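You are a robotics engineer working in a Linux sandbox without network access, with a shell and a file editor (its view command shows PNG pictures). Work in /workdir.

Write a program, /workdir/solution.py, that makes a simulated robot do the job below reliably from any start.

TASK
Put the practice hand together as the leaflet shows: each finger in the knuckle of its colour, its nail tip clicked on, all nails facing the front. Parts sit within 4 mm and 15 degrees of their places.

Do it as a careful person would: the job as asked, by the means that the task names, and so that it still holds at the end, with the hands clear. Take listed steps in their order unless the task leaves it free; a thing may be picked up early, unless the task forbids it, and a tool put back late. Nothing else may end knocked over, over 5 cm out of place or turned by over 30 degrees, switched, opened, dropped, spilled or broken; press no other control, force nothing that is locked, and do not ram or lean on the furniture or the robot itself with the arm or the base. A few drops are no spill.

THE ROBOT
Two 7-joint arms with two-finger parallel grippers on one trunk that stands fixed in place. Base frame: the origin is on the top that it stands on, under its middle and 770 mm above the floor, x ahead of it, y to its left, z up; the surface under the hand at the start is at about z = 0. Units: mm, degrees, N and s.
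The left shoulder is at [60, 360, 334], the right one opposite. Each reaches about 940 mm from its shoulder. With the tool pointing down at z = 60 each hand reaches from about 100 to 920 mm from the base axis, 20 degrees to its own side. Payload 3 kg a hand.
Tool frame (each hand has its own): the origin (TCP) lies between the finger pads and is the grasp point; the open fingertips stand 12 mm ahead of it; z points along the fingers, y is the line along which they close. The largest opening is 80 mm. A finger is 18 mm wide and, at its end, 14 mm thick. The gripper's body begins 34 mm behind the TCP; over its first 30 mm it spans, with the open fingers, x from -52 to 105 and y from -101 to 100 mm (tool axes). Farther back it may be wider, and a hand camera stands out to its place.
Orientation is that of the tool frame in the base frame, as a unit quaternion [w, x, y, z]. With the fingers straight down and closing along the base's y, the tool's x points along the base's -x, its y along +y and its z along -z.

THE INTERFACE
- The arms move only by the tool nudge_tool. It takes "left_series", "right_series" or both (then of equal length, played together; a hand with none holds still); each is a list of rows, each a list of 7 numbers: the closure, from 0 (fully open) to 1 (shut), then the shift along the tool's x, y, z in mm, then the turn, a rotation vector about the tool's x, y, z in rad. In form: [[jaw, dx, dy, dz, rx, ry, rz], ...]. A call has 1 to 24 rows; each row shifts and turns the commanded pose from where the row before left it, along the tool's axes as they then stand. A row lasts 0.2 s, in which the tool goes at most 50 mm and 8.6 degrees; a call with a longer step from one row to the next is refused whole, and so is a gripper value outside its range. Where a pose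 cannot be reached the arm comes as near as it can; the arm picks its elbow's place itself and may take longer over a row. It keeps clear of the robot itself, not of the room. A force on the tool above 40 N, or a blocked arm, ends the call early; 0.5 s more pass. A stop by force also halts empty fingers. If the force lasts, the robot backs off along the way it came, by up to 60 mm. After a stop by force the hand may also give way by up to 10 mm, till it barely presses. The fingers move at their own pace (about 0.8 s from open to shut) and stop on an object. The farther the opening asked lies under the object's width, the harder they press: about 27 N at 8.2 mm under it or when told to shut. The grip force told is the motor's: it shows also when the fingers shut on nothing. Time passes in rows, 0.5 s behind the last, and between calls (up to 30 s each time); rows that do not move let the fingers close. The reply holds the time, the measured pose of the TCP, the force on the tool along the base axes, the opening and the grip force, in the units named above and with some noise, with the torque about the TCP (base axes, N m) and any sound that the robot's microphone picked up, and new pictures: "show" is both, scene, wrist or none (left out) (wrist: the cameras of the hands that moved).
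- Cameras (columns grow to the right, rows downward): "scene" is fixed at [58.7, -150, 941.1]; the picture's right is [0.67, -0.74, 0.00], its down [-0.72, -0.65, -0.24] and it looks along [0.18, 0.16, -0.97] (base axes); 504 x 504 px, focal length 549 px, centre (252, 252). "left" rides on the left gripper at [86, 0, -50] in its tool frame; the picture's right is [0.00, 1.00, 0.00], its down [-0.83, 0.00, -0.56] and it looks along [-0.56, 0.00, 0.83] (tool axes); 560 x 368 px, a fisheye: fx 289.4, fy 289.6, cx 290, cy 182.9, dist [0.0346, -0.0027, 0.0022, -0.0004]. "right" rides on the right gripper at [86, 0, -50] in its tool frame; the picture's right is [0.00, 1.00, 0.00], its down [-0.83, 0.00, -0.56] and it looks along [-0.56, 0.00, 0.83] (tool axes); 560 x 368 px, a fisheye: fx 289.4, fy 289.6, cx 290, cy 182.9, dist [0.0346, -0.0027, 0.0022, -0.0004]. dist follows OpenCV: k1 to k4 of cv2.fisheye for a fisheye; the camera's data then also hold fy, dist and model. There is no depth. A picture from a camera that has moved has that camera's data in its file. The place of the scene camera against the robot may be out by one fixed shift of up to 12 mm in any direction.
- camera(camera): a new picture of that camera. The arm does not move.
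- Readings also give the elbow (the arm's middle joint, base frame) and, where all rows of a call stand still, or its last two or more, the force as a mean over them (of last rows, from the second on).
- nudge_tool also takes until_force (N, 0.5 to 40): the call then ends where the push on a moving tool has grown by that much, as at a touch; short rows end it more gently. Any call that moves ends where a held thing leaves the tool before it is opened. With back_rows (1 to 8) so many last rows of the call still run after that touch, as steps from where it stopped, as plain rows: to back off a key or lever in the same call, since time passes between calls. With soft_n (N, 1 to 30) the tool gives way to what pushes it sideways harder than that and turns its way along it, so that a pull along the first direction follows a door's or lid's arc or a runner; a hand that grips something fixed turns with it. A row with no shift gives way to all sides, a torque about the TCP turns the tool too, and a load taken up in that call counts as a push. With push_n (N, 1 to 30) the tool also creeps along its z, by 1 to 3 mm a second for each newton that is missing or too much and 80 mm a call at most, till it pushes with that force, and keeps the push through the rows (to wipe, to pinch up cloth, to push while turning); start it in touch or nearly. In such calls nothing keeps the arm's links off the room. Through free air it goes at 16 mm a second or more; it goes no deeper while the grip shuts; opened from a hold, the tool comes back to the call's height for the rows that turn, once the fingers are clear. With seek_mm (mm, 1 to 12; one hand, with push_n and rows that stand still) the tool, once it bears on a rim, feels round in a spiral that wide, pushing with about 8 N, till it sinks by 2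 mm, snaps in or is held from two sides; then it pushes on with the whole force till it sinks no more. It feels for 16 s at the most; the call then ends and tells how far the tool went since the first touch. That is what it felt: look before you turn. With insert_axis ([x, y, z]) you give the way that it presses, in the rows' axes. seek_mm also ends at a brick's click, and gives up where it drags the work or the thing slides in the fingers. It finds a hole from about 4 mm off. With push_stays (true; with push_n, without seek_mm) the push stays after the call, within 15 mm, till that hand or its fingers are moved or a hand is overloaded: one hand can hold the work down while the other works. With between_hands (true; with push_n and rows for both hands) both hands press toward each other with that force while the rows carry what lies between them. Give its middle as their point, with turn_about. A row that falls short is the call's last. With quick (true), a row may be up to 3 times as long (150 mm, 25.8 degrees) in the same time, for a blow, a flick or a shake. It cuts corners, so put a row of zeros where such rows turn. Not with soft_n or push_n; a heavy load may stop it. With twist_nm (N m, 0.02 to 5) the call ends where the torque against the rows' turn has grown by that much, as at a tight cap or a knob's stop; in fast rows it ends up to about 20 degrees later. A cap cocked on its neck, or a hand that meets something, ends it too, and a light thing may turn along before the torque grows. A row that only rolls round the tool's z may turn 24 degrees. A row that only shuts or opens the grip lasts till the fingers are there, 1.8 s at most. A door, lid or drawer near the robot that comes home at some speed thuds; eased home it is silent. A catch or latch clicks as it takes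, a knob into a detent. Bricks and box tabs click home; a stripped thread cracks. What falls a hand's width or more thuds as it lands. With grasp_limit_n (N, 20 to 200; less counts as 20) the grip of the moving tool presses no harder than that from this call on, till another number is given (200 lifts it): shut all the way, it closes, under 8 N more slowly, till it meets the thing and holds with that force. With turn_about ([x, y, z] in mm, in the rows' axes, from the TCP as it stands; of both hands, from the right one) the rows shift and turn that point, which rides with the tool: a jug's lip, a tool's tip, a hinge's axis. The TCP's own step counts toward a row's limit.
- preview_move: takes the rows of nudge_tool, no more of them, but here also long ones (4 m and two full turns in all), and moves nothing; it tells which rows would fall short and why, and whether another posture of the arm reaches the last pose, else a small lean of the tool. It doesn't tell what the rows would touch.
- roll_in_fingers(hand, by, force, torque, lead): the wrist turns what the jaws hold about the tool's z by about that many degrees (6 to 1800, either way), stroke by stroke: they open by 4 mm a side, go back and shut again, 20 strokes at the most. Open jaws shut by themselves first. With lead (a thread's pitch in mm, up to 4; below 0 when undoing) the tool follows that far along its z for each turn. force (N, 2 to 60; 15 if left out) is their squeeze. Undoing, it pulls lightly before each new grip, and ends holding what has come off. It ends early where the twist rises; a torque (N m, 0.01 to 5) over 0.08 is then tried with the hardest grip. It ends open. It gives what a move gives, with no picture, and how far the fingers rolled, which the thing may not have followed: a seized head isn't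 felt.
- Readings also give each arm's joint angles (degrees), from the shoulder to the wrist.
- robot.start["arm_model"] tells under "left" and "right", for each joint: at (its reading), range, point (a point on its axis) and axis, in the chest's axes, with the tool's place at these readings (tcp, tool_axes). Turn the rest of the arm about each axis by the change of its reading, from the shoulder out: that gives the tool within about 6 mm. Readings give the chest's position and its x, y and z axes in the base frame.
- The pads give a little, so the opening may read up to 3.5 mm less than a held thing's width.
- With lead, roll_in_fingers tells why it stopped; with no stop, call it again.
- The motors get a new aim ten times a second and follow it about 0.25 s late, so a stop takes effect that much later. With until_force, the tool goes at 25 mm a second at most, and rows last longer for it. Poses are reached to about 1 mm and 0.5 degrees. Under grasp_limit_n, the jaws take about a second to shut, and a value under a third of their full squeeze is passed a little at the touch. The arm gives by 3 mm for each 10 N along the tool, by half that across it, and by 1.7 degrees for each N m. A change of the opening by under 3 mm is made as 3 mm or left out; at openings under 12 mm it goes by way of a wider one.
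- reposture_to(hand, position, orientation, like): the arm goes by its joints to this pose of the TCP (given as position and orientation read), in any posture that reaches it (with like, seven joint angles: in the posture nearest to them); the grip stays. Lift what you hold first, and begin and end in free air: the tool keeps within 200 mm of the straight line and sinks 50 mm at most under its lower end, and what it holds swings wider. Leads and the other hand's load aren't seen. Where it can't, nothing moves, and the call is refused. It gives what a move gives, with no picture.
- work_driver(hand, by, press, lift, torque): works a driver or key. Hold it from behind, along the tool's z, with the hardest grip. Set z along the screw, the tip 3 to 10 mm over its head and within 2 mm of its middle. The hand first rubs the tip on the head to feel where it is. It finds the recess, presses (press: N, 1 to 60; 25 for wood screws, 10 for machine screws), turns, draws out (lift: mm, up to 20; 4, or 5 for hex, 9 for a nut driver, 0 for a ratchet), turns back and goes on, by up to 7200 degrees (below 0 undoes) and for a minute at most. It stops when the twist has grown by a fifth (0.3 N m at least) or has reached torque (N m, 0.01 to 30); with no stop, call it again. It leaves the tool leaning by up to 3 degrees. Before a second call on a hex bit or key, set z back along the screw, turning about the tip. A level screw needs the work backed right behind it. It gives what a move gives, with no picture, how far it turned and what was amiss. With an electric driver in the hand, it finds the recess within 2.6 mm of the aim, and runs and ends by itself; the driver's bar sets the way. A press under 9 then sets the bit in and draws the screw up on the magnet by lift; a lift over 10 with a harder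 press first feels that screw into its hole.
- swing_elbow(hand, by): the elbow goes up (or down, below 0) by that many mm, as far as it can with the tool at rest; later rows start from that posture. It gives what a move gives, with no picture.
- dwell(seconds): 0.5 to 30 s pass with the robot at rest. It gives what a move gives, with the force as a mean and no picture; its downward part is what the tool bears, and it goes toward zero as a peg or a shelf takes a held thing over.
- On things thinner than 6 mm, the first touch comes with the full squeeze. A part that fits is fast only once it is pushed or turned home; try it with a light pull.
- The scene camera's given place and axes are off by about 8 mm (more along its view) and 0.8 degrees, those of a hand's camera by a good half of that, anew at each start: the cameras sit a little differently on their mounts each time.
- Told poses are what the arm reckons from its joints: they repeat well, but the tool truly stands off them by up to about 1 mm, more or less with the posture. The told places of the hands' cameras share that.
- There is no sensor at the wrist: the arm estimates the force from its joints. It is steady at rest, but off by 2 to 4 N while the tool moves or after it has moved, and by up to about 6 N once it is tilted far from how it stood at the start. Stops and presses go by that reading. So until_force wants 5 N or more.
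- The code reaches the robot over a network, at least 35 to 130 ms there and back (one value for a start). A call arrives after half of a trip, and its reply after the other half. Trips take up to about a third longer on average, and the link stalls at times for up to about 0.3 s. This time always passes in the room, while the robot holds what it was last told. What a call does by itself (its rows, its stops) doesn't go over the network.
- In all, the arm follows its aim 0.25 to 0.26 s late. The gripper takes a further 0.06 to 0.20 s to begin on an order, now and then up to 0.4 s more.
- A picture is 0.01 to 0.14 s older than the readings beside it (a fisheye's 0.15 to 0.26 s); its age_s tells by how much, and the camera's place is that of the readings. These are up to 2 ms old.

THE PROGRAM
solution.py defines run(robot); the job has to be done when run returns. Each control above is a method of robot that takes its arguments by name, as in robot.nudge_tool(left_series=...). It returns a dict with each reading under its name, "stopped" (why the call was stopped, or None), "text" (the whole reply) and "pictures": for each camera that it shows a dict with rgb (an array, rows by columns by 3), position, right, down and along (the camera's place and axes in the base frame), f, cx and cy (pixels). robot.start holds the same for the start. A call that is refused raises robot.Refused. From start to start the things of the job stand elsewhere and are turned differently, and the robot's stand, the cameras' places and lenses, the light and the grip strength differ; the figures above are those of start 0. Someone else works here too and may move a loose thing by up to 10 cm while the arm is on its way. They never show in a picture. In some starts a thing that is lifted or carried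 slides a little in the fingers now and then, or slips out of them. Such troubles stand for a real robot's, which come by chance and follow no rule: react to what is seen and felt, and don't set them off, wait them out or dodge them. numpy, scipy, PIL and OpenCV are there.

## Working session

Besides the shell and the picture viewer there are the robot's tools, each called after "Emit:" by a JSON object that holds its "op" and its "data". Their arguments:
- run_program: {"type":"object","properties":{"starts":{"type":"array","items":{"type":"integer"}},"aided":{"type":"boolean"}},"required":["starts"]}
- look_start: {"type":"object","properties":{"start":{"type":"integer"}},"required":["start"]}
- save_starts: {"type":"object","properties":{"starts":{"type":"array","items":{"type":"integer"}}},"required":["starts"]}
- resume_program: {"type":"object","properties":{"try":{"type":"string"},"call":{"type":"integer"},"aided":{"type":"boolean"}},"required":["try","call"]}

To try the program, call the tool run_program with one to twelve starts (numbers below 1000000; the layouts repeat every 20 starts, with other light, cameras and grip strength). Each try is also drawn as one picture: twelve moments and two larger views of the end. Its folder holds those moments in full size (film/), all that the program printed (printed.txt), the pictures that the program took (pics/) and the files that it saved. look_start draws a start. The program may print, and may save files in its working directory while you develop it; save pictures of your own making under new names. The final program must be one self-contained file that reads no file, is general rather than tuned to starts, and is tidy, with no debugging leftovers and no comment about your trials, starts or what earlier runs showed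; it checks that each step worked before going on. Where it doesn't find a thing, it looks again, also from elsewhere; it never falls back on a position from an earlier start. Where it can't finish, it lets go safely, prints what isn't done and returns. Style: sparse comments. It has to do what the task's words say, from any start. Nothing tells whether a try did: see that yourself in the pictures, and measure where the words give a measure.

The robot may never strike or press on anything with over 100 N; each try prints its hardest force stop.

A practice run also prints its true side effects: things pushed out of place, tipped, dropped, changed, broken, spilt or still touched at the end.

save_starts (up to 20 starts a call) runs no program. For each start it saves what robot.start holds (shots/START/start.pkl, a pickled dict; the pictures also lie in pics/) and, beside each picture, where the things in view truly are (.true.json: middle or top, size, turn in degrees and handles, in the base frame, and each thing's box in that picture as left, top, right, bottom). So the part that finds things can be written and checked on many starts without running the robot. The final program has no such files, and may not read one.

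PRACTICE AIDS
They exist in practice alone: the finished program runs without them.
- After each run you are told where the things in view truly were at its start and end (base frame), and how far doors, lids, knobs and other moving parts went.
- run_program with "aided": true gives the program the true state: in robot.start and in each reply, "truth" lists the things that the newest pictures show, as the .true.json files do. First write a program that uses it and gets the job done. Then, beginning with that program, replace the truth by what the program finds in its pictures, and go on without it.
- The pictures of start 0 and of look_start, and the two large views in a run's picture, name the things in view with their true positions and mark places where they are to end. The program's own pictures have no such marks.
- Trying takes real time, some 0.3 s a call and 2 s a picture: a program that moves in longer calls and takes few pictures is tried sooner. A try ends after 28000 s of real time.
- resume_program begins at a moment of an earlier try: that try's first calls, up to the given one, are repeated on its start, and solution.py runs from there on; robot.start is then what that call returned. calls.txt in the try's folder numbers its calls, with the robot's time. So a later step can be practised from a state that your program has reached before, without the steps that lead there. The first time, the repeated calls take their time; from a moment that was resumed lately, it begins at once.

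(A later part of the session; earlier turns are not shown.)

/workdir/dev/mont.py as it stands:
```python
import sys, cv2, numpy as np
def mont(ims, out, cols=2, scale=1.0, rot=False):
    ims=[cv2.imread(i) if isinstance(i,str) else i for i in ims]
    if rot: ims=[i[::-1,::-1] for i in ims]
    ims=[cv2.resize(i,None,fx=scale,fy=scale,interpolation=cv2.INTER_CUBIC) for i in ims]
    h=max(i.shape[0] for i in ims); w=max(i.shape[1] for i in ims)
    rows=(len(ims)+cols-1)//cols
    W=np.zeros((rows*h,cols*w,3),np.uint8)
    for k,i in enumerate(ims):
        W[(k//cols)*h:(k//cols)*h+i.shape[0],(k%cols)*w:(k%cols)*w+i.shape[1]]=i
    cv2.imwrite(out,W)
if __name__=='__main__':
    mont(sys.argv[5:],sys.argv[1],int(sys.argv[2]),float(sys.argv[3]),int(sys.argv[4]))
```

```bash
cd /workdir && cat src/c_vision.py src/c_zsearch.py
```

```text
# Pictures, and fitting shapes to their edges.

OPPONENT = np.array([[0.5, 0.5, 0.5], [1.8, -1.8, 0], [0.8, 0.8, -1.6]], np.float32)
Outline = namedtuple("Outline", "pixels normals points")

# Colours as pinkness, warmth and lightness against the table's wood: label, mean, spread.
TONES = [
    (WOOD, (0.03, 0.09, -0.25), (0.05, 0.09, 0.22)), (WOOD, (-0.02, 0, 0), (0.04, 0.08, 0.12)),
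    (WOOD, (0.08, -0.05, -0.05), (0.035, 0.08, 0.16)),
    (WOOD, (0.06, -0.22, 0.12), (0.04, 0.1, 0.13)), (SKIN, (0.21, -0.14, -0.44), (0.05, 0.12, 0.28)),
    (SKIN, (0.17, -0.22, -0.08), (0.04, 0.07, 0.15)), (SKIN, (0.15, -0.37, 0.22), (0.04, 0.08, 0.13)),
    (WHITE, (0.15, -0.53, 0.08), (0.04, 0.07, 0.2)), (WHITE, (0.13, -0.64, 0.44), (0.04, 0.08, 0.15)),
    (DARK, (0.2, -0.54, -1.2), (0.08, 0.22, 0.35)), (DARK, (0.17, -0.77, -0.64), (0.05, 0.1, 0.18)),
    (RED, (1.4, 0.85, -1.2), (0.45, 0.3, 0.4)), (RED, (0.6, 0.2, -0.65), (0.2, 0.24, 0.45)),
    (YELLOW, (-1.1, 1, -0.6), (0.3, 0.3, 0.3)), (YELLOW, (-0.4, 0.2, -0.35), (0.2, 0.24, 0.35)),
    (GREEN, (-1, -0.4, -1), (0.5, 0.25, 0.35)), (GREEN, (-0.3, -0.35, -0.5), (0.2, 0.15, 0.4)),
    (BLUE, (0.85, -1.6, -1.1), (0.22, 0.45, 0.35)), (BLUE, (0.52, -0.85, -0.6), (0.14, 0.2, 0.45)),
    (BLUE, (0.62, -0.55, -0.95), (0.15, 0.22, 0.3)), (PURPLE, (1.6, -0.8, -1), (0.5, 0.18, 0.35)),
    (PURPLE, (0.75, -0.52, -0.6), (0.22, 0.14, 0.45)),
]
TONE_LOW, TONE_STEP, TONE_CELLS = np.array([-1.2, -1.8, -1.8]), np.array([0.02, 0.04, 0.1]), (140, 72, 26)


@functools.lru_cache(None)
def chances():
    """For each label, how likely a pixel in each cell of colour belongs to it."""
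    cells = (TONE_LOW + TONE_STEP * np.indices(TONE_CELLS).reshape(3, -1).T).astype(np.float32)
    table = np.zeros((OTHER + 1, len(cells)), np.float32)
    for label, mean, spread in TONES:
        table[label] += (1 + (((cells - mean) / spread) ** 2).sum(1) / 8) ** -5.5 / np.prod(spread)
    table /= table.sum(0)
    table[OTHER] = 1 - table[WOOD]
    table[SKIN] += 0.7 * table[WHITE]
    return table


def picture_axes(picture):
    return Rotation.from_matrix(np.array([picture["right"], picture["down"], picture["along"]]).T).as_matrix()


class Camera:
    """A wrist camera; its pose is its place on the gripper."""

    def __init__(self, picture, tool):
        self.pose = self.told = tool.inv @ Pose(picture["position"], picture_axes(picture))
        self.size = np.array(picture["rgb"].shape[1::-1])
        self.focal = np.array([picture["f"], picture["fy"]], np.float32)
        self.centre = np.array([picture["cx"], picture["cy"]], np.float32)
        self.lens = np.array([*picture["dist"][::-1], 1], np.float32)
        self.wood = []

    def bent(self, angle):
        return angle * np.polyval(self.lens, angle * angle)

    def pixels(self, x, y, z):
        r = np.sqrt(x * x + y * y) + 1e-6
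        scale = self.bent(np.minimum(np.arctan2(r, z), 1.6)) / r
        return x * scale * self.focal[0] + self.centre[0], y * scale * self.focal[1] + self.centre[1]

    def cells(self, rgb):
        """The colour cell of each pixel."""
        r, g, b = np.log(cv2.GaussianBlur(rgb.astype(np.float32), (0, 0), 0.6) + 12).transpose(2, 0, 1)
        tones = np.stack([r + b - 2 * g, r - b, (r + g + b) / 3], -1)
        some = tones[::4, ::4].reshape(-1, 3)
        wood = some[(some[:, 1] > 0.35) & (some[:, 0] < 0)]
        usual = np.median(wood if len(wood) > len(some) / 10 else some, axis=0)
        if len(wood) > len(some) / 4:
            self.wood.append(usual[:2].copy())
        if self.wood:
            usual[:2] = np.median(self.wood, axis=0)
        index = np.rint((tones - usual - TONE_LOW) / TONE_STEP).astype(int)
        return np.ravel_multi_index(index.transpose(2, 0, 1), TONE_CELLS, mode="clip").astype(np.int32)

    def rays(self, pixels):
        flat, angles = (pixels - self.centre) / self.focal, np.linspace(0, 1.6, 400)
        r = np.linalg.norm(flat, axis=1) + 1e-9
        angle = np.interp(r, self.bent(angles), angles)
        return np.c_[flat * (np.sin(angle) / r)[:, None], np.cos(angle)]


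class View:
    """A picture; its pose is that of the tool which took it."""

    def __init__(self, picture, arm):
        self.camera, self.rgb = arm.camera, picture["rgb"]
        self.cells = self.camera.cells(self.rgb)
        self.pose = self.told = Pose(arm.pose.p, picture_axes(picture) @ arm.camera.told.R.T)
        self.carried = arm.tools(self.pose)
        self.contrast = self.rgb.astype(np.float32) @ OPPONENT.T

    @property
    def eye(self):
        return self.pose @ self.camera.pose

    def project(self, points):
        return np.stack(self.camera.pixels(*self.eye.inv(points).T), -1)

    def rays(self, pixels):
        return self.camera.rays(pixels) @ self.eye.R.T

    def cast(self, pieces, pixels):
        """For each pixel the nearest of the placed pieces (-1 for none), the mark on it and its distance."""
        eye, rays = self.eye.p, self.rays(pixels)
        first, mark, depth = np.full(len(rays), -1), np.zeros(len(rays), int), np.full(len(rays), 5000.0)
        for i, (piece, pose) in enumerate(pieces):
            origin, local = (eye - pose.p) @ pose.R, rays @ pose.R
            distance = piece.hit(origin, local)
            nearer = np.flatnonzero(distance < depth)
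            first[nearer], depth[nearer] = i, distance[nearer]
            mark[nearer] = piece.patch(origin + local[nearer] * distance[nearer, None])
        return first, mark, depth

    def in_the_way(self, thing, others):
        """The pieces of other things that may hide some of a thing."""
        eye = self.eye.p
        axis, distance = unit(thing.centre - eye), norm(thing.centre - eye)
        found = []
        for other in [*others, *(t for t in self.carried if t.name != thing.name)]:
            for piece in other.shape.pieces:
                offset = other.pose(piece.centre) - eye
                along = offset @ axis
                reach = piece.radius + 1.3 * thing.shape.radius * max(0, along + piece.radius) / distance
                if along - piece.radius < distance + thing.shape.radius and norm(offset - along * axis) < reach:
                    found.append((piece, other.pose))
        return found

    def outline(self, thing, others):
        """The edges that a thing should show: their pixels, their normals and their points on the thing."""
        pieces = [(piece, thing.pose) for piece in thing.shape.pieces]
        exact = np.array([piece.exact for piece, _ in pieces])
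        corners = self.project(thing.pose(np.vstack([piece.corners for piece, _ in pieces if piece.exact])))
        low, high = np.maximum(corners.min(0) - 4, 6), np.minimum(corners.max(0) + 4, self.camera.size - 6)
        if (high - low < 8).any():
            return None
        pieces += self.in_the_way(thing, others)
        exact = np.r_[exact, np.zeros(len(pieces) + 1 - len(exact), bool)]

        def regions(pixels):
            first, mark, depth = self.cast(pieces, pixels)
            return np.where(exact[first], 1 + 16 * first + mark, 0), depth - 1.5 * ~exact[first]

        step = np.clip(np.sqrt(np.prod(high - low)) / 70, 1.2, 3)
        grid = np.stack(np.meshgrid(*(np.arange(a, b, step) for a, b in zip(low, high))), -1)
        region = regions(grid.reshape(-1, 2))[0].reshape(grid.shape[:2])
        across, down = region[:, 1:] != region[:, :-1], region[1:] != region[:-1]
        a, b = np.r_[grid[:, :-1][across], grid[:-1][down]], np.r_[grid[:, 1:][across], grid[1:][down]]
        if len(a) < 10:
            return None
        region_a = np.r_[region[:, :-1][across], region[:-1][down]]
        for _ in range(4):
            middle = (a + b) / 2
            same = (regions(middle)[0] == region_a)[:, None]
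            a, b = np.where(same, middle, a), np.where(same, b, middle)
        sides, depths = (found.reshape(2, -1) for found in regions(np.r_[a, b]))
        pixels = (a + b) / 2
        keys = np.c_[pixels, 100 * np.sort(sides.T)]
        spacing, near = cKDTree(keys).query(keys, 5)
        local = pixels[near] - pixels[near].mean(1, keepdims=True)
        spread, axes = np.linalg.eigh(local.transpose(0, 2, 1) @ local)
        keep = (spread[:, 0] < 0.03 * spread[:, 1]) & (spacing[:, -1] < 4 * step)
        keep &= np.choose(depths.argmin(0), sides) > 0
        points = self.eye.p + self.rays(pixels) * depths.min(0)[:, None]
        return Outline(pixels[keep], axes[keep, :, 0], thing.pose.inv(points[keep])) if keep.any() else None

    def slopes(self, pixels, normals, reach):
        """The contrast across each edge at half-pixel steps within reach."""
        steps = np.arange(-reach - 1, reach + 1.1, 0.5)
        line = pixels[:, None] + normals[:, None] * steps[:, None]
        along = (normals[:, ::-1] * (1, -1))[:, None]
        profile = sum(cv2.remap(self.contrast, (line + k * along).astype(np.float32), None, cv2.INTER_CUBIC)
                      for k in (-1, 0, 1)) / 3
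        return np.linalg.norm(profile[:, 4:] - profile[:, :-4], axis=-1)

    def edges(self, pixels, normals, reach):
        """How far along each normal the picture has its edge, and how much that edge counts."""
        slopes = self.slopes(pixels, normals, reach)
        peak = slopes[:, 1:-1].argmax(1) + 1
        before, top, after = np.take_along_axis(slopes, peak[:, None] + (-1, 0, 1), 1).T
        offset = (peak + 0.5 * (before - after) / np.minimum(before - 2 * top + after, -1e-6)) / 2 - reach
        weight = (top >= np.maximum(before, after)) * np.clip((top - 8) / 30, 0, 1)
        return np.where(weight > 0, offset, 0), weight


def leeway(shifts, degrees, frame=Pose()):
    """How firmly a guessed pose holds, given how far it may be off along and about the axes of a frame on it."""
    spread = np.r_[np.broadcast_to(shifts, 3), np.radians(np.broadcast_to(degrees, 3))]
    change = np.kron(np.eye(2), frame.R.T)
    change[:3, 3:] = frame.R.T @ np.cross(frame.p, np.eye(3))
    return change.T @ np.diag(spread ** -2.0) @ change


def refine(free, views, others, reaches):
    """Fits poses to the edges in the views, searching as many pixels far as each of the reaches says.

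    `free` maps things, cameras and views to their leeway. Returns the share of the edges that were met.
    """
    things = [item for item in free if isinstance(item, Thing)]
    anchors = [getattr(item, "told", item.pose) for item in free]
    firmness = block_diag(*free.values())
    met = 0.0
    for reach in reaches:
        rows, offsets, weights = [], [], []
        for view, thing in itertools.product(views, things):
            outline = view.outline(thing, [t for t in (*things, *others) if t is not thing])
            if outline is None:
                continue
            points = thing.pose(outline.points)
            slope = np.stack([((view.project(points + 0.2 * axis) - view.project(points - 0.2 * axis))
                               * outline.normals).sum(1) / 0.4 for axis in (X, Y, Z)], 1)
            moved = {thing: (1, thing.pose), view.camera: (-1, view.eye), view: (-1, view.pose)}
            row = np.zeros((len(points), len(free), 6))
            for i, item in enumerate(free):
                if item in moved:
                    sign, frame = moved[item]
                    row[:, i] = sign * np.c_[slope @ frame.R, np.cross(points - frame.p, slope) @ frame.R]
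            offset, weight = view.edges(outline.pixels, outline.normals, reach)
            rows.append(row.reshape(len(points), -1)), offsets.append(offset), weights.append(weight)
        if not rows:
            return 0.0
        rows, offsets, weights = map(np.concatenate, (rows, offsets, weights))
        pull = firmness @ np.concatenate([item.pose.step_to(anchor) for item, anchor in zip(free, anchors)])
        step = np.zeros(rows.shape[1])
        for scale in np.geomspace(reach, max(reach / 5, 0.6), 6):
            weighted = rows.T * (weights / 4 / (1 + ((offsets - rows @ step) / scale) ** 2) ** 2)
            step = np.linalg.solve(weighted @ rows + firmness, weighted @ offsets + pull)
        for item, change in zip(free, step.reshape(-1, 6)):
            item.pose = item.pose.nudged(change)
        met = np.mean((weights > 0) * np.exp(-(offsets - rows @ step) ** 2))
    return met


def refine_best(guesses, free, views, others, reaches):
    """Refines from each guess, a dict of poses, and keeps the result that meets most edges."""
    before, results = {item: item.pose for item in free}, []
    for guess in guesses:
        for item, pose in {**before, **guess}.items():
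            item.pose = pose
        results.append((refine(free, views, others, reaches), {item: item.pose for item in free}))
    met, poses = max(results, key=lambda result: result[0])
    for item, pose in poses.items():
        item.pose = pose
    return met


def read_turn(finger, spread, views, others):
    """Fits a finger of unknown turn: first its body, then its keyed top peg. Tells how distinct the turn is."""
    def contrast(pose):
        outlines = [(view, view.outline(peg.at(pose), others)) for view in views]
        slopes = [view.slopes(o.pixels, o.normals, 1)[:, 2] for view, o in outlines if o]
        return np.log(8 + np.concatenate(slopes)).mean() if slopes else 0

    body, peg = finger.portion(0, 2), finger.portion(2, 3)
    for reach in (6, 3, 2):
        refine({body: spread}, views, [*others, finger.portion(2, 4).at(body.pose)], [reach])
    found = []
    for pose in sorted((body.pose @ turn(Z, a) for a in range(0, 360, 15)), key=contrast, reverse=True):
        if len(found) < 3 and all((pose.inv @ other).angle > 40 for other in found):
            peg.pose = pose
            refine({peg: leeway((0.5, 0.5, 0.3), (0.1, 0.1, 15))}, views, others, (2, 2, 1.5, 1.5))
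            found.append(peg.pose)
    best, second = sorted(found, key=contrast, reverse=True)[:2]
    finger.pose = Pose(body.pose.p, best.R)
    return contrast(best) - contrast(second)


# Searching the pictures for things, by the colours that their shapes would show.

Match = namedtuple("Match", "score shares thing")
REWARD = np.array([2, 2, 3, 2, 3, 3, 3, 3, 3, 2], np.float32)
TELLING = np.array([1, 2, 0.2, 1, 2, 2, 2, 2, 2, 1])
WORK_AREA = np.stack(np.meshgrid(np.arange(90, 560, 3.0), np.arange(-480, 481, 3.0)), -1)


class Sight:
    """A view, less what known things hide in it."""

    def __init__(self, view, things):
        self.view, self.eye = view, view.eye
        grid = np.stack(np.meshgrid(*(np.arange(1.5, n, 4) for n in view.camera.size)), -1)
        pieces = [(piece, t.pose) for t in (*things, *view.carried) for piece in t.shape.pieces]
        self.depth = view.cast(pieces, grid.reshape(-1, 2))[2].reshape(grid.shape[:2]).astype(np.float32) + 2
        self.depth[[0, -1]] = self.depth[:, [0, -1]] = 0

    def read(self, x, y, z):
        """The colour cells at points in the camera's frame, and whether the points are in sight."""
        u, v = (np.clip(w + 0.5, 0, n - 1).astype(np.int32)
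                for w, n in zip(self.view.camera.pixels(x, y, z), self.view.camera.size))
        return self.view.cells[v, u], x * x + y * y + z * z < self.depth[v // 4, u // 4] ** 2


def coverage(shape, R, p, sights, stride=1):
    """For many poses and each label: the area that shows that colour, and the area that should."""
    points, labels = shape.points[::stride].T.astype(np.float32), shape.labels[::stride]
    hits, areas = np.zeros((2, len(p), len(labels)), np.float32)
    for sight in sights:
        eye = np.einsum("nji,nj->ni", R, sight.eye.p - p) - shape.centre
        turned = (sight.eye.R.T @ R).astype(np.float32).transpose(1, 0, 2)
        cells, seen = sight.read(*(turned @ points + sight.eye.inv(p).T.astype(np.float32)[..., None]))
        nearness = (300 / np.linalg.norm(eye, axis=1, keepdims=True).clip(shape.radius * 3)) ** 2
        area = shape.shown[(eye @ SIDES.T).argmax(1), ::stride] * seen * nearness.astype(np.float32)
        hits, areas = hits + area * chances()[labels, cells], areas + area
    return [stride * a @ np.eye(OTHER + 1, dtype=np.float32)[labels] for a in (hits, areas)]


def agreement(shape, R, p, sights, stride=1):
    """For many poses: a score, and for each label the share of its area that shows that colour."""
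    hits, areas = coverage(shape, R, p, sights, stride)
    score = hits @ REWARD - areas.sum(1)
    coloured = (hits[:, RED:OTHER].sum(1) + 1) / (areas[:, RED:OTHER].sum(1) + 1)
    return score - 0.7 * areas.sum(1) * np.maximum(0, 1 - coloured / 0.25), hits / (areas + 20)


def stacked(poses):
    return np.array([pose.R for pose in poses]), np.array([pose.p for pose in poses])


def nail_spin(tip, views, others):
    """The spin about its axis that would fit a tip best to the colours in the views."""
    poses = [tip.pose @ turn(Z, spin) for spin in range(0, 360, 12)]
    return 12 * agreement(tip.shape, *stacked(poses), [Sight(view, others) for view in views])[0].argmax()


def polished(thing, R, p, sights, jitter):
    """Improves each pose by trying small changes: shifts, turns about the vertical and about its own z."""
    shape, random, tries = thing.shape, np.random.default_rng(0), 24
    for scale in np.geomspace(1, 0.15, 10):
        change = random.normal(size=(len(p), tries, 5)) * jitter * scale
        change[:, 0] = 0
        change = change.reshape(-1, 5)
        centres = np.repeat(p + R @ shape.centre, tries, 0) + change[:, :3]
        R = turns(Z, np.radians(change[:, 3])) @ np.repeat(R, tries, 0) @ turns(Z, np.radians(change[:, 4]))
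        p = centres - R @ shape.centre
        best = agreement(shape, R, p, sights, 2)[0].reshape(-1, tries).argmax(1) + np.arange(0, len(p), tries)
        R, p = R[best], p[best]
    return [Match(score, shares, thing.at(Pose(*pose)))
            for score, shares, *pose in zip(*agreement(shape, R, p, sights), p, R)]


def search(thing, groups, sights, jitter, keep):
    """Polishes the best pose from each of the most promising groups of poses; best first."""
    found = []
    for R, p in groups:
        scores, shares = agreement(thing.shape, R, p, sights, 5)
        best = scores.argmax()
        found.append((shares[best] @ TELLING, R[best], p[best]))
    found = sorted(found, key=lambda f: -f[0])[:keep]
    if not found:
        return []
    matches = polished(thing, np.array([f[1] for f in found]), np.array([f[2] for f in found]), sights, jitter)
    return sorted(matches, key=lambda m: -m.score)


def spots(sights, labels, height, size):
    """Places at a height where a patch of that size has these labels in all pictures; most distinct first."""
    points = np.c_[WORK_AREA.reshape(-1, 2), np.full(WORK_AREA.size // 2, height)]
    chance = chances()[labels].sum(0)
    total, count = np.zeros((2, len(points)))
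    for sight in sights:
        cells, seen = sight.read(*sight.eye.inv(points).T.astype(np.float32))
        total, count = total + seen * chance[cells], count + seen
    mean = (total / (count + 0.3)).reshape(WORK_AREA.shape[:2])
    mean = cv2.GaussianBlur(mean, (0, 0), size / 12) - 0.5 * cv2.GaussianBlur(mean, (0, 0), size / 2.5)
    peaks = (mean == cv2.dilate(mean, np.ones((size // 3 | 1,) * 2))) & (mean > 0.25)
    return points[peaks.ravel()][np.argsort(-mean[peaks])]


def around(radius):
    return [shift()] + [turn(Z, a) @ shift(radius) @ turn(Z, -a) for a in range(0, 360, 60)]


def stances(part, in_block):
    """The ways a part may stand, and lie, at the origin."""
    foot = 0 if part.is_tip or in_block else ROOT_PEG
    yaws, rolls = (range(0, 360, 30), (0, 60, 90, 120, 180, 240, 270, 300)) if part.is_tip else ([0], [0])
    standing = [spot @ shift(z=foot) @ turn(Z, yaw) for spot in around(3.5) for yaw in yaws]
    lying = [shift(z=part.radius + 0.3) @ turn(Z, heading) @ turn(Y, 90) @ turn(Z, roll) @ shift(z=-f * part.length)
             for heading in range(0, 360, 20) for roll in rolls for f in (0.3, 0.5, 0.7)]
    return stacked(standing), stacked(lying)


def assign(matches):
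    """The poses of the best matches by name, at most one for a place."""
    def within(a, b):
        return a.shape.gap(a.pose.inv([b.centre]))[0] < 2

    taken = {}
    for _, _, thing in sorted(matches, key=lambda m: -m.score):
        if thing.name not in taken and not any(within(thing, t) or within(t, thing) for t in taken.values()):
            taken[thing.name] = thing
    return {name: thing.pose for name, thing in taken.items()}


def find_bases(things, views):
    sights = [Sight(view, []) for view in views]
    R, p = stacked([spot @ turn(Z, yaw) for spot in around(14) for yaw in range(0, 360, 12)])
    groups = [(R, p + spot * (1, 1, 0)) for spot in spots(sights, [DARK, SKIN], 15, 100)[:7]]
    matches = [match for thing in things for match in search(thing, groups, sights, (6, 6, 0, 6, 0), 4)]
    return assign([match for match in matches if match.shares[DARK] > 0.55])


def find_leaflet(leaflet, views, others):
    """Tells the leaflet by the lower part of its print and the table before it."""
    sheet = [(x, y, z) for x in (-210, 210) for y, z in ((0, 0), (60, 119), (9, 0))]
    foot = Thing(leaflet.name, Shape([Piece(OTHER, sheet, leaflet.shape.pieces[0].marks),
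                                      Piece(WOOD, box((-210, 210), (-40, 0), (0, 0.5)))], 15))
    groups = [stacked([shift(x, y) @ turn(Z, yaw) for x in range(340, 700, 15) for y in range(-320, 321, 25)])
              for yaw in range(-130, -49, 8)]
    matches = search(foot, groups, [Sight(view, others) for view in views], (12, 30, 0, 6, 0), 4)
    return assign([match for match in matches if min(match.shares[[DARK, OTHER]]) > 0.4])


def find_parts(parts, views, others, bases):
    """Looks for loose parts on the table and on the bases."""
    def gap(thing, points, height):
        return thing.shape.gap(thing.pose.inv(points * (1, 1, 0) + height * Z))

    sights = [Sight(view, others) for view in views]
    places = []
    for base, height in [(None, 9), (None, 27)] + [(base, 9) for base in bases]:
        top = base.shape.pieces[0].corners[:, 2].max() if base else 0
        found = spots(sights, [SKIN, RED, YELLOW, GREEN, BLUE, PURPLE], top + height, 16)
        found = found[np.min([gap(thing, found, top + 6) for thing in others], axis=0) > 1]
        found = found[gap(base, found, 6) < 6] if base else found
        places += [(np.r_[spot[:2], top], int(top > HAND_BASE)) for spot in found[:20]]
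    matches = []
    for part in parts:
        ways = [stances(part, False), stances(part, True)]
        groups = [(R, p + spot) for spot, in_block in places for R, p in ways[in_block]]
        matches += [match for match in search(part, groups, sights, (2.5, 2.5, 0.7, 10, 15), 9)
                    if match.shares[SKIN] > 0.5 and match.shares[part.digit.colour] > 0.08
                    and all(base.shape.gap(base.pose.inv([match.thing.centre]))[0] > 3 for base in bases)]
    return assign(matches)
```

```bash
cd /workdir && cat dev/dbg.py dev/build.sh dev/sum.py dev/t70.py dev/t69.py dev/t65.py dev/replay.py dev/e21.py; ls; ls runs* 2>/dev/null | tail -30
```

```text
import pickle, time, traceback
np.set_printoptions(suppress=True, precision=2, linewidth=220)
FROM = None
_LOG = open('log.txt', 'w'); _SHOTS = []; _T0 = time.time(); _STATE = {'calls': 0, 'clock': 0, 'truth': {}, 'job': None}


def _overlay(v, things, centre, half=60, zoom=3):
    c = np.round(v.project(centre)).astype(int)
    M = np.array([[zoom, 0, -zoom * (c[0] - half)], [0, zoom, -zoom * (c[1] - half)]], float)
    im = cv2.warpAffine(np.ascontiguousarray(v.rgb[..., ::-1]), M, (2 * half * zoom,) * 2, flags=cv2.INTER_CUBIC)
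    for t in things:
        o = v.outline(t, [x for x in _STATE['job'].things() if x.name != t.name])
        for u in o.pixels if o else []:
            x, y = np.round(M @ np.r_[u, 1]).astype(int)
            if 0 <= x < im.shape[1] and 0 <= y < im.shape[0]: im[y, x] = (255, 255, 0)
    return im[::-1, ::-1].copy()


def _pv(v): return dict(rgb=v.rgb, cells=v.cells, pose=(v.pose.p, v.pose.R), side=[a.side for a in _STATE['job'].arms if a.camera is v.camera][0],
                        carried=[(t.name, t.pose.p, t.pose.R, getattr(t, 'opening', None)) for t in v.carried], opening=v.opening)


def _world():
    j = _STATE['job']
    return dict(things={t.name: (t.pose.p, t.pose.R) for t in (*j.bases, j.leaflet, *j.parts) if t.pose is not None},
                seated=[p.name for p in j.parts if p.seated],
                arms=[dict(cam=(a.camera.pose.p, a.camera.pose.R), q=a.q, pose=(a.pose.p, a.pose.R), aim=(a.aim.p, a.aim.R), jaw=a.jaw, wood=list(a.camera.wood), opening=a.opening, load=a.load and a.load.name,
                           hold=a.hold and (a.hold.p, a.hold.R), first=a.first_hold and (a.first_hold.p, a.first_hold.R)) for a in j.arms])


def dbg(tag, *args):
    out = []
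    thing = next((a for a in args if isinstance(a, Thing)), None)
    views = next((a for a in args if isinstance(a, list) and a and isinstance(a[0], View)), None)
    for a in args:
        if isinstance(a, Thing): out.append(a.name)
        elif isinstance(a, (float, np.floating)): out.append('%.2f' % a)
        elif a is views or isinstance(a, Room): pass
        else: out.append(str(a)[:200])
    n = ''
    if views or tag == 'trouble':
        n = '#%d' % len(_SHOTS)
        _SHOTS.append(dict(tag=tag, name=thing and thing.name, views=[_pv(v) for v in views or []], world=_world()))
        if thing:
            c = thing.pose((0, 0, 125)) if thing is _STATE['job'].hand else thing.centre
            cv2.imwrite('s%03d_%s.jpg' % (len(_SHOTS) - 1, tag), _overlay(views[-1], [thing], c, 90 if thing is _STATE['job'].hand else 75, 2 if thing is _STATE['job'].hand else 3))
    if tag == 'trouble':
        import sys
        out.append(str(sys.exc_info()[1]) + ' @ ' + ' '.join('%s:%d' % (f.name, f.lineno) for f in traceback.extract_tb(sys.exc_info()[2])))
        _STATE['troubles'] = _STATE.get('troubles', 0) + 1
    if tag == 'survey':
        j = _STATE['job']
        out += ['\n     %s %s z%.2f yaw%.0f' % (t.name, t.centre.round(1), t.pose.R[2, 2], np.degrees(np.arctan2(t.pose.R[1, 0], t.pose.R[0, 0]))) for t in j.things()]
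    print('c%d t%.0f r%.0f %s%s' % (_STATE['calls'], _STATE['clock'], time.time() - _T0, tag, n), *out, file=_LOG, flush=True)
    if tag == 'trouble' and _STATE['troubles'] >= _STATE.get('strict', 5): raise SystemExit


class _Spy:
    def __init__(s, robot):
        s._r = robot; s.start = robot.start; s.Refused = robot.Refused

    def __getattr__(s, k):
        f = getattr(s._r, k)

        def call(**kw):
            o = f(**kw); _STATE['calls'] += 1; _STATE['clock'] = o.get('clock', _STATE['clock'])
            if o.get('stopped') and 'as much as was asked' not in o['stopped'] or 'heard' in o['text'] or 'out of reach' in o['text']:
                dbg('  !' + k, o['stopped'], [l for l in o['text'].split('\n') if 'heard' in l or 'reach' in l])
            return o
        return call


_view_init = View.__init__
def _vi(self, picture, arm):
    _view_init(self, picture, arm); self.opening = arm.opening
View.__init__ = _vi


def run(robot):
    job = _STATE['job'] = RESUME(robot, *FROM) if FROM else Job(_Spy(robot))
    try:
        SETUP(job)
        job.work()
    except SystemExit:
        print('too many troubles')
    except Exception:
        print(traceback.format_exc()[-900:])
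    finally:
        dbg('end')
        pickle.dump(dict(shots=_SHOTS, world=_world(), start={k: v for k, v in job.arms[0].robot.start.items() if k != 'truth'}), open('data.pkl', 'wb'))


def SETUP(job):
    pass


def RESUME(robot, name, shot):
    """Dev only: a job in the state of a shot of an earlier run."""
    import glob
    D = pickle.load(open(glob.glob('/workdir/runs/%s*' % name)[0] + '/data.pkl', 'rb'))
    now = robot.start
    spy = _Spy(robot); spy.start = D['start']
    job = _STATE['job'] = Job(spy)
    W = D['shots'][shot]['world']
    things = {t.name: t for t in (*job.bases, job.leaflet, *job.parts)}
    for n, t in things.items():
        t.pose = Pose(*W['things'][n]) if n in W['things'] else None
        if t in job.parts: t.seated = n in W['seated']
    for a, w in zip(job.arms, W['arms']):
        a.camera.pose = Pose(*w['cam']); a.read(now); a.aim = Pose(*w['aim']) if 'aim' in w and norm(w['pose'][0] - a.pose.p) < 0.3 else a.pose
        a.camera.wood = list(w.get('wood', []))
        a.load = w['load'] and things[w['load']]; a.hold = w['hold'] and Pose(*w['hold']); a.first_hold = w.get('first') and Pose(*w['first'])
        a.jaw = w.get('jaw', 1 if a.load else 1 - a.opening / 80)
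    return job
#!/bin/sh
cd /workdir; cat src/*.py "$@" > solution.py
import sys,glob,re
for d in sorted(sum((glob.glob(f'/workdir/runs/{a}*') for a in sys.argv[1:]),[])):
    try: L=open(d+'/log.txt').read().split('\n')
    except Exception: print(d,'no log'); continue
    print('==',d.split('/')[-1], [l for l in L if l][-1][:40], 'surveys',sum(' survey#' in l for l in L),'downs',sum(' down ' in l and 'set down' not in l for l in L),'seated',sum(' seated#' in l for l in L))
    for l in L:
        if 'trouble' in l or 'set down' in l or ('  !' in l and 'heard: snap' not in l) or ' loose ' in l: print('   ',l[:260])
from t65 import *
for n,k in (('028_start25',38),('028_start25',46),('028_start25',48),('028_start25',50),('028_start30',87),('028_start36',85),('028_start38',92)):
    r=Run(n); j=r.job; r.shot(k); arm=[a for a in j.arms if a.load][0]; o=j.other(arm); p=arm.load
    print(n,k,arm.side,p.name,np.degrees(arm.q).round(),arm.pose.p.round(),arm.pose.R[:,2],'gap %.0f'%j.arm_gap(arm,arm.q,o.q),'other',np.degrees(np.abs(o.q-REST).max()).round(),parts(j,arm,arm.q,o.q))
    if k==38: continue
    route=j.place_route(arm,p,Grasp(0,arm.hold.inv,2*p.radius+JAW_ROOM))
    print('    goal',np.degrees(route.q).round(),route.poses[0].p.round(),route.poses[0].R[:,2],'cost %.1f'%route.cost,parts(j,arm,route.q,o.q))
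    way=j.joint_path(arm,route.q); qs=[arm.q]+[q for a,b in zip(way,way[1:]) for q in joint_steps(a,b,.7)]
    print('    way',len(way),[(arm.chain.pose(q).p.round().astype(int).tolist(),round(j.arm_gap(arm,q,o.q)),round(np.degrees(arm.chain.slack(q)))) for q in qs])
from replay import *
r=Run('026_start28'); j=r.job
for k in (1,3,7):
    r.shot(k); arm=j.arms[1]
    for g in (REST,j.plan(j.fingers[0]).route.q):
        t=time.time(); w=j.joint_path(arm,g); print(k,[arm.chain.pose(q).p.round().tolist() for q in w],'%.1fs'%(time.time()-t))
for n,k in (('026_start25',36),('026_start28',0),('026_start21',48)):
    r=Run(n); j=r.job; r.shot(k)
    for f in j.fingers[:4]: f.seated=True
    j.follow_hand()
    for p in [j.fingers[4]]+j.tips:
        t=time.time(); pl=j.plan(p); alt=None
        if not pl: alt=j.picks(p,axial_grasps(p,p.deep_hold) if p.standing else moving_grasps(p))
        print(n,p.name,pl and (round(pl.cost,2),pl.route.arm.side),alt is not None and [round(a.cost,2) for a in alt[:3]],'%.1fs'%(time.time()-t))
from replay import *
def parts(j,arm,q,other_q):
    other=j.other(arm); mine,theirs=arm.chain.spheres(q),other.chain.spheres(other_q)
    moving,radii=mine[TRUNK_LINKS:],LINK_RADII[TRUNK_LINKS:]
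    balls=np.vstack([np.c_[theirs,LINK_RADII],j.posts])
    d=np.linalg.norm(moving[:,None]-balls[:,:3],axis=2)-radii[:,None]-balls[:,3]; a,b=np.unravel_index(d.argmin(),d.shape)
    out='link %d-%d %.0f'%(a+TRUNK_LINKS,b,d.min())
    d2=d[:,len(theirs):]; a,b=np.unravel_index(d2.argmin(),d2.shape); out+=' post %d-%d %.0f'%(a+TRUNK_LINKS,b,d2.min())
    balls=np.vstack([balls,np.c_[mine,LINK_RADII][:TRUNK_LINKS+2]]); g=arm.gripper(arm.chain.pose(q),40)
    dd,ii=g.shape.tree.query(g.pose.inv(balls[:,:3])); dd=dd-balls[:,3]; b=dd.argmin()
    out+=' grip %d %s %.0f at %s'%(b,balls[b].round(),dd[b],g.shape.probes[ii[b]].round())
    own=np.linalg.norm(moving[5:,None]-mine[:TRUNK_LINKS+2],axis=2)-radii[5:,None]-LINK_RADII[:TRUNK_LINKS+2]; out+=' own %.0f'%own.min()
    return out
if __name__=='__main__':
  for n in ('026_start21','026_start23','026_start25','026_start28'):
    r=Run(n); j=r.job
    for k,S in enumerate(r.shots):
        if S['tag']!='trouble': continue
        r.shot(k); arm=max(j.arms,key=lambda a:np.abs(a.q-REST).max()); o=j.other(arm)
        print(n,k,arm.side,np.degrees(arm.q).round(),arm.pose.p.round(),arm.pose.R[:,2],arm.pose.R[:,0],'gap %.0f'%j.arm_gap(arm,arm.q,o.q),'\n     ',parts(j,arm,arm.q,o.q))
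from lib import *
class Run:
    def __init__(s,name):
        s.dir=glob.glob(f'/workdir/runs/{name}*')[0]; s.D=pickle.load(open(s.dir+'/data.pkl','rb'))
        r=Rb(); r.start=s.D['start']; s.job=Job(r); s.shots=s.D['shots']
    def all(s): j=s.job; return [*j.bases,j.leaflet,*j.parts]
    def by(s,n): return [t for t in s.all() if t.name==n][0]
    def world(s,W):
        j=s.job
        for t in s.all():
            t.pose=Pose(*W['things'][t.name]) if t.name in W['things'] else None
            if t in j.parts: t.seated=t.name in W['seated']
        for a,w in zip(j.arms,W['arms']):
            a.camera.pose=Pose(*w['cam']); a.q=w['q']; a.pose=a.aim=Pose(*w['pose']); a.opening=w['opening']
            a.load=w['load'] and s.by(w['load']); a.hold=w['hold'] and Pose(*w['hold']); a.first_hold=w.get('first') and Pose(*w['first'])
    def view(s,d):
        v=View.__new__(View); arm=s.job.arms[d['side']=='right']; v.camera=arm.camera; v.rgb=d['rgb']; v.cells=d['cells']; v.arm=arm
        v.pose=v.told=Pose(*d['pose']); v.contrast=v.rgb.astype(np.float32)@OPPONENT.T
        v.carried=[arm.gripper(Pose(p,R),d['opening'] if i==0 else 18) if n=='gripper' else s.by(n).at(Pose(p,R)) for i,(n,p,R,_) in enumerate(d['carried'])]
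        return v
    def shot(s,k):
        S=s.shots[k]; s.world(S['world']); return S['name'] and s.by(S['name']),[s.view(d) for d in S['views']]
FROM=('018',45)
def SETUP(job):
    _STATE['strict'] = True
    job.surveyed=True; job.follow_hand()
    job.work=lambda:(job.assemble(),job.finish())
dev
ds
pics
runs
shots
solution.py
src
start0
v
021_start20
022_start20
023_start20
024_start20
025_start1
025_start15
025_start3
025_start7
026_start21
026_start22
026_start23
026_start24
026_start25
026_start26
026_start28
026_start35
027_start25
028_start25
028_start27
028_start28
028_start29
028_start30
028_start31
028_start32
028_start33
028_start34
028_start36
028_start37
028_start38
029_start25
```

```bash
cd /workdir/dev && python3 t70.py 2>&1 | cut -c1-600; cat lib.py | head -40; grep -n "cannot move" ../runs/028*/log.txt | cut -c1-420
```

```text
028_start25 38 right thumb finger [ 70.  -6. -74. 122.  13.  75.   8.] [ 540. -359.  316.] [-0.23  0.33 -0.92] gap 168 other 2.0 link 6-31 302 post 6-12 302 grip 51 [ 114. -380.  334.   66.] 278 at [112. -15. -74.] own 114
028_start25 46 right thumb finger [28. 22. -9. 51. 46. 87. 87.] [638.  15. 677.] [ 0.02  0.72 -0.69] gap 176 other 1.0 link 6-31 287 post 6-12 287 grip 54 [ 138. -319.  554.   64.] 427 at [ -32. -103. -112.] own 120
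    goal [ -11.  -44.   67.  159. -116.  -24. -183.] [228. -65. 187.] [ 0.5   0.2  -0.84] cost 2.3 link 11-35 87 post 11-16 87 grip 20 [ 40.   0. 120.  35.] 80 at [112.  15. -74.] own 50
    way 2 [([638, 16, 677], 176, 22), ([636, -29, 664], 224, 75), ([442, 108, 574], 161, 38), ([228, -65, 187], 62, 1)]
028_start25 48 right thumb finger [ 22. -38. -46. 103.  -5.  97. -32.] [ 386. -619.  600.] [ 0.24  0.3  -0.92] gap 277 other 2.0 link 6-31 302 post 6-12 302 grip 51 [  82. -414.  334.   66.] 348 at [ 90.  15. -46.] own 125
    goal [ -10.  -44.   67.  159. -117.  -23. -182.] [228. -65. 187.] [ 0.5   0.21 -0.84] cost 2.3 link 11-35 89 post 11-16 89 grip 20 [ 40.   0. 120.  35.] 81 at [112.  15. -74.] own 52
    way 8 [([386, -619, 600], 277, 55), ([386, -619, 670], 279, 62), ([379, -632, 734], 281, 52), ([368, -645, 765], 303, 28), ([333, -605, 778], 293, 25), ([240, -633, 777], 271, 16), ([164, -618, 796], 250, 12), ([269, -505, 903], 318, 48), ([309, -257, 972], 211, 49), ([326, 75, 691], 99, 43), ([228, -65, 187], 64, 2)]
028_start25 50 right thumb finger [   7.  -36.   18.  145.  -80.   15. -137.] [ 486. -117.  509.] [ 0.95  0.04 -0.31] gap 187 other 2.0 link 9-37 212 post 9-18 212 grip 52 [  53. -302.  334.   66.] 315 at [ -32. -103. -112.] own 92
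    goal [ -10.  -44.   67.  159. -117.  -23. -183.] [228. -65. 187.] [ 0.5   0.21 -0.84] cost 2.3 link 11-35 88 post 11-16 88 grip 20 [ 40.   0. 120.  35.] 81 at [112.  15. -74.] own 51
    way 4 [([486, -117, 508], 187, 24), ([450, -136, 587], 228, 24), ([374, -45, 738], 146, 26), ([330, 86, 518], 93, 21), ([228, -65, 187], 63, 2)]
028_start30 87 left thumb nail tip [ 60. -11.  16. 143.  95.   4. -66.] [ 266. -118.  320.] [ 0.16 -0.73 -0.67] gap 108 other 2.0 link 15-31 133 post 15-12 133 grip 5 [  33. -309.  334.   66.] 161 at [ 14. -98. -33.] own 94
    goal [ 20. -18.  63. 157. 134. -11. -70.] [239.  60. 198.] [ 0.44 -0.32 -0.84] cost 3.3 link 15-28 74 post 15-9 74 grip 20 [ 40.   0. 120.  35.] 109 at [112. -15. -74.] own 76
    way 3 [([266, -117, 320], 108, 26), ([199, 86, 248], 44, 1), ([239, 60, 198], 49, 12)]
028_start36 85 left thumb nail tip [  90.  -17.  -27.  137.   96.    3. -121.] [371. -92. 400.] [ 0.26 -0.82 -0.51] gap 213 other 1.0 link 15-32 238 post 15-13 238 grip 5 [  30. -310.  334.   66.] 267 at [-14. -98. -33.] own 101
    goal [ 111.  -32.  -51.  147.  147.  -25. -179.] [278.  65. 264.] [ 0.12 -0.53 -0.84] cost 1.7 link 18-28 256 post 18-9 256 grip 52 [114. 340. 334.  66.] 140 at [ 93. -15. -90.] own 89
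    way 2 [([371, -92, 400], 213, 28), ([278, 65, 264], 130, 0)]
028_start38 92 left thumb nail tip [  83.  -21.  -20.  142.   99.    2. -108.] [355. -63. 390.] [ 0.26 -0.81 -0.52] gap 202 other 2.0 link 15-32 227 post 15-13 227 grip 29 [-55.   0. 370.  25.] 257 at [  32. -103. -112.] own 95
    goal [  99.  -38.  -39.  155.  151.  -26. -159.] [243.  99. 268.] [ 0.11 -0.54 -0.84] cost 1.5 link 18-28 244 post 18-9 244 grip 52 [118. 351. 334.  66.] 94 at [102. -11. -82.] own 80
    way 2 [([356, -64, 390], 202, 27), ([243, 99, 268], 84, -1)]
import pickle,glob,sys,time,os
os.environ['OMP_NUM_THREADS']='1'; os.environ['OPENBLAS_NUM_THREADS']='1'
sys.path.insert(0,'/workdir/dev')
from mont import mont
def dbg(*a):
    if os.environ.get("DBG") and a[0] in os.environ["DBG"].split(","): print("   ",*[x for x in a if not isinstance(x,(Thing,Room)) and not (isinstance(x,list) and x and isinstance(x[0],View))])
for f in sorted(glob.glob('/workdir/src/*.py')): exec(compile(open(f).read(),f,'exec'))
np.set_printoptions(suppress=True,precision=2,linewidth=200)
class Rb: pass
def mkroom(D):
    r=Rb(); r.start=D['start']; return Room(r)
def mkview(room,l):
    arm=room.arms[l['side']=='right']; keep=arm.pose,arm.opening
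    arm.pose=Pose(l['p'],l['R']); arm.opening=l['opening']
    v=View(l['pic'],arm); v.tag=l.get('tag'); v.side=l['side']; arm.pose,arm.opening=keep
    return v
def load(s):
    D=pickle.load(open(f'/workdir/ds/{s}.pkl','rb')); room=mkroom(D)
    return D,room,[mkview(room,l) for l in D['log']]
def ps(p): return '%s %s'%(p.p.round(2),np.degrees(p.rotvec).round(2))
def yaw_of(p): return np.degrees(np.arctan2(p.R[1,0],p.R[0,0]))
def wrap(a): return (a+180)%360-180
def overlay(v,things,center=None,half=60,zoom=4,others=(),dots=True):
    c=np.round(v.project(center)).astype(int) if center is not None else np.array([280,184])
    hx,hy=(half,half) if center is not None else (280,184)
    M=np.array([[zoom,0,-zoom*(c[0]-hx)],[0,zoom,-zoom*(c[1]-hy)]],float)
    im=cv2.warpAffine(np.ascontiguousarray(v.rgb[...,::-1]),M,(int(2*hx*zoom),int(2*hy*zoom)),flags=cv2.INTER_CUBIC)
    for t in things:
        o=v.outline(t,[x for x in list(things)+list(others) if x is not t])
        if o:
            for u in o.pixels:
                x,y=np.round(M@np.r_[u,1]).astype(int); k=2 if zoom>2 else 1
                if 0<=x<im.shape[1]-1 and 0<=y<im.shape[0]-1: im[y:y+k,x:x+k]=(255,255,0)
    return im[::-1,::-1].copy()
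def label(im,text):
    cv2.putText(im,text,(3,im.shape[0]-6),0,0.45,(255,255,255),1); return im
PAL=np.array([(0,110,170),(190,190,255),(255,255,255),(70,70,70),(0,0,255),(0,255,255),(0,255,0),(255,80,0),(255,0,200)],float)
def classes(v): return (np.moveaxis(chances()[:9,v.cells],0,-1)@PAL).astype(np.uint8)[::-1,::-1].copy()
../runs/028_start25/log.txt:155:c244 t390 r322 trouble#38 the right arm cannot move so: it found no way there; nothing moved @ assemble:1491 step:1517 relocate:1691 set_down:1704 take_over:1100 travel:1053 swing:929 call:892
../runs/028_start25/log.txt:218:c377 t629 r499 trouble#46 the right arm cannot move so: it found no way there; nothing moved @ assemble:1491 step:1505 insert:1617 take_over:1100 travel:1053 swing:929 call:892
../runs/028_start25/log.txt:263:c456 t775 r642 trouble#50 the right arm cannot move so: it found no way there; nothing moved @ assemble:1491 step:1505 insert:1617 take_over:1100 travel:1053 swing:929 call:892
../runs/028_start30/log.txt:251:c386 t580 r495 trouble#87 the left arm cannot move so: it found no way there; nothing moved @ assemble:1491 step:1505 insert:1617 take_over:1100 travel:1053 swing:929 call:892
../runs/028_start36/log.txt:259:c385 t532 r447 trouble#85 the left arm cannot move so: it found no way there; nothing moved @ assemble:1491 step:1505 insert:1617 take_over:1100 travel:1054 swing:929 call:892
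../runs/028_start38/log.txt:268:c391 t564 r486 trouble#92 the left arm cannot move so: it found no way there; nothing moved @ assemble:1491 step:1505 insert:1617 take_over:1100 travel:1054 swing:929 call:892
```

```bash
cd /workdir; tail -5 runs/028_start30/calls.txt | cut -c1-300; grep -n "reposture" runs/028_start30/calls.txt | tail -30 | cut -c1-330
```

```text
502 750.1 s camera
503 751.2 s nudge_tool
504 752.2 s nudge_tool
505 753.6 s nudge_tool
506 757.4 s nudge_tool
391:391 589.2 s reposture_to
392:392 591.1 s reposture_to
395:395 594.8 s reposture_to
396:396 597.5 s reposture_to
399:399 601.0 s reposture_to
400:400 603.6 s reposture_to
406:406 612.1 s reposture_to
407:407 615.0 s reposture_to
410:410 618.3 s reposture_to
411:411 620.8 s reposture_to
414:414 626.9 s reposture_to
415:415 628.5 s reposture_to
416:416 633.4 s reposture_to
417:417 635.3 s reposture_to
418:418 637.8 s reposture_to
419:419 639.1 s reposture_to
438:438 661.9 s reposture_to
439:439 664.2 s reposture_to
454:454 689.0 s reposture_to
456:456 692.0 s reposture_to
457:457 693.7 s reposture_to
472:472 708.4 s reposture_to
473:473 710.2 s reposture_to
474:474 713.0 s reposture_to
475:475 715.7 s reposture_to
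494:494 737.6 s reposture_to
495:495 740.1 s reposture_to
496:496 742.6 s reposture_to
499:499 746.4 s reposture_to
500:500 749.3 s reposture_to
```

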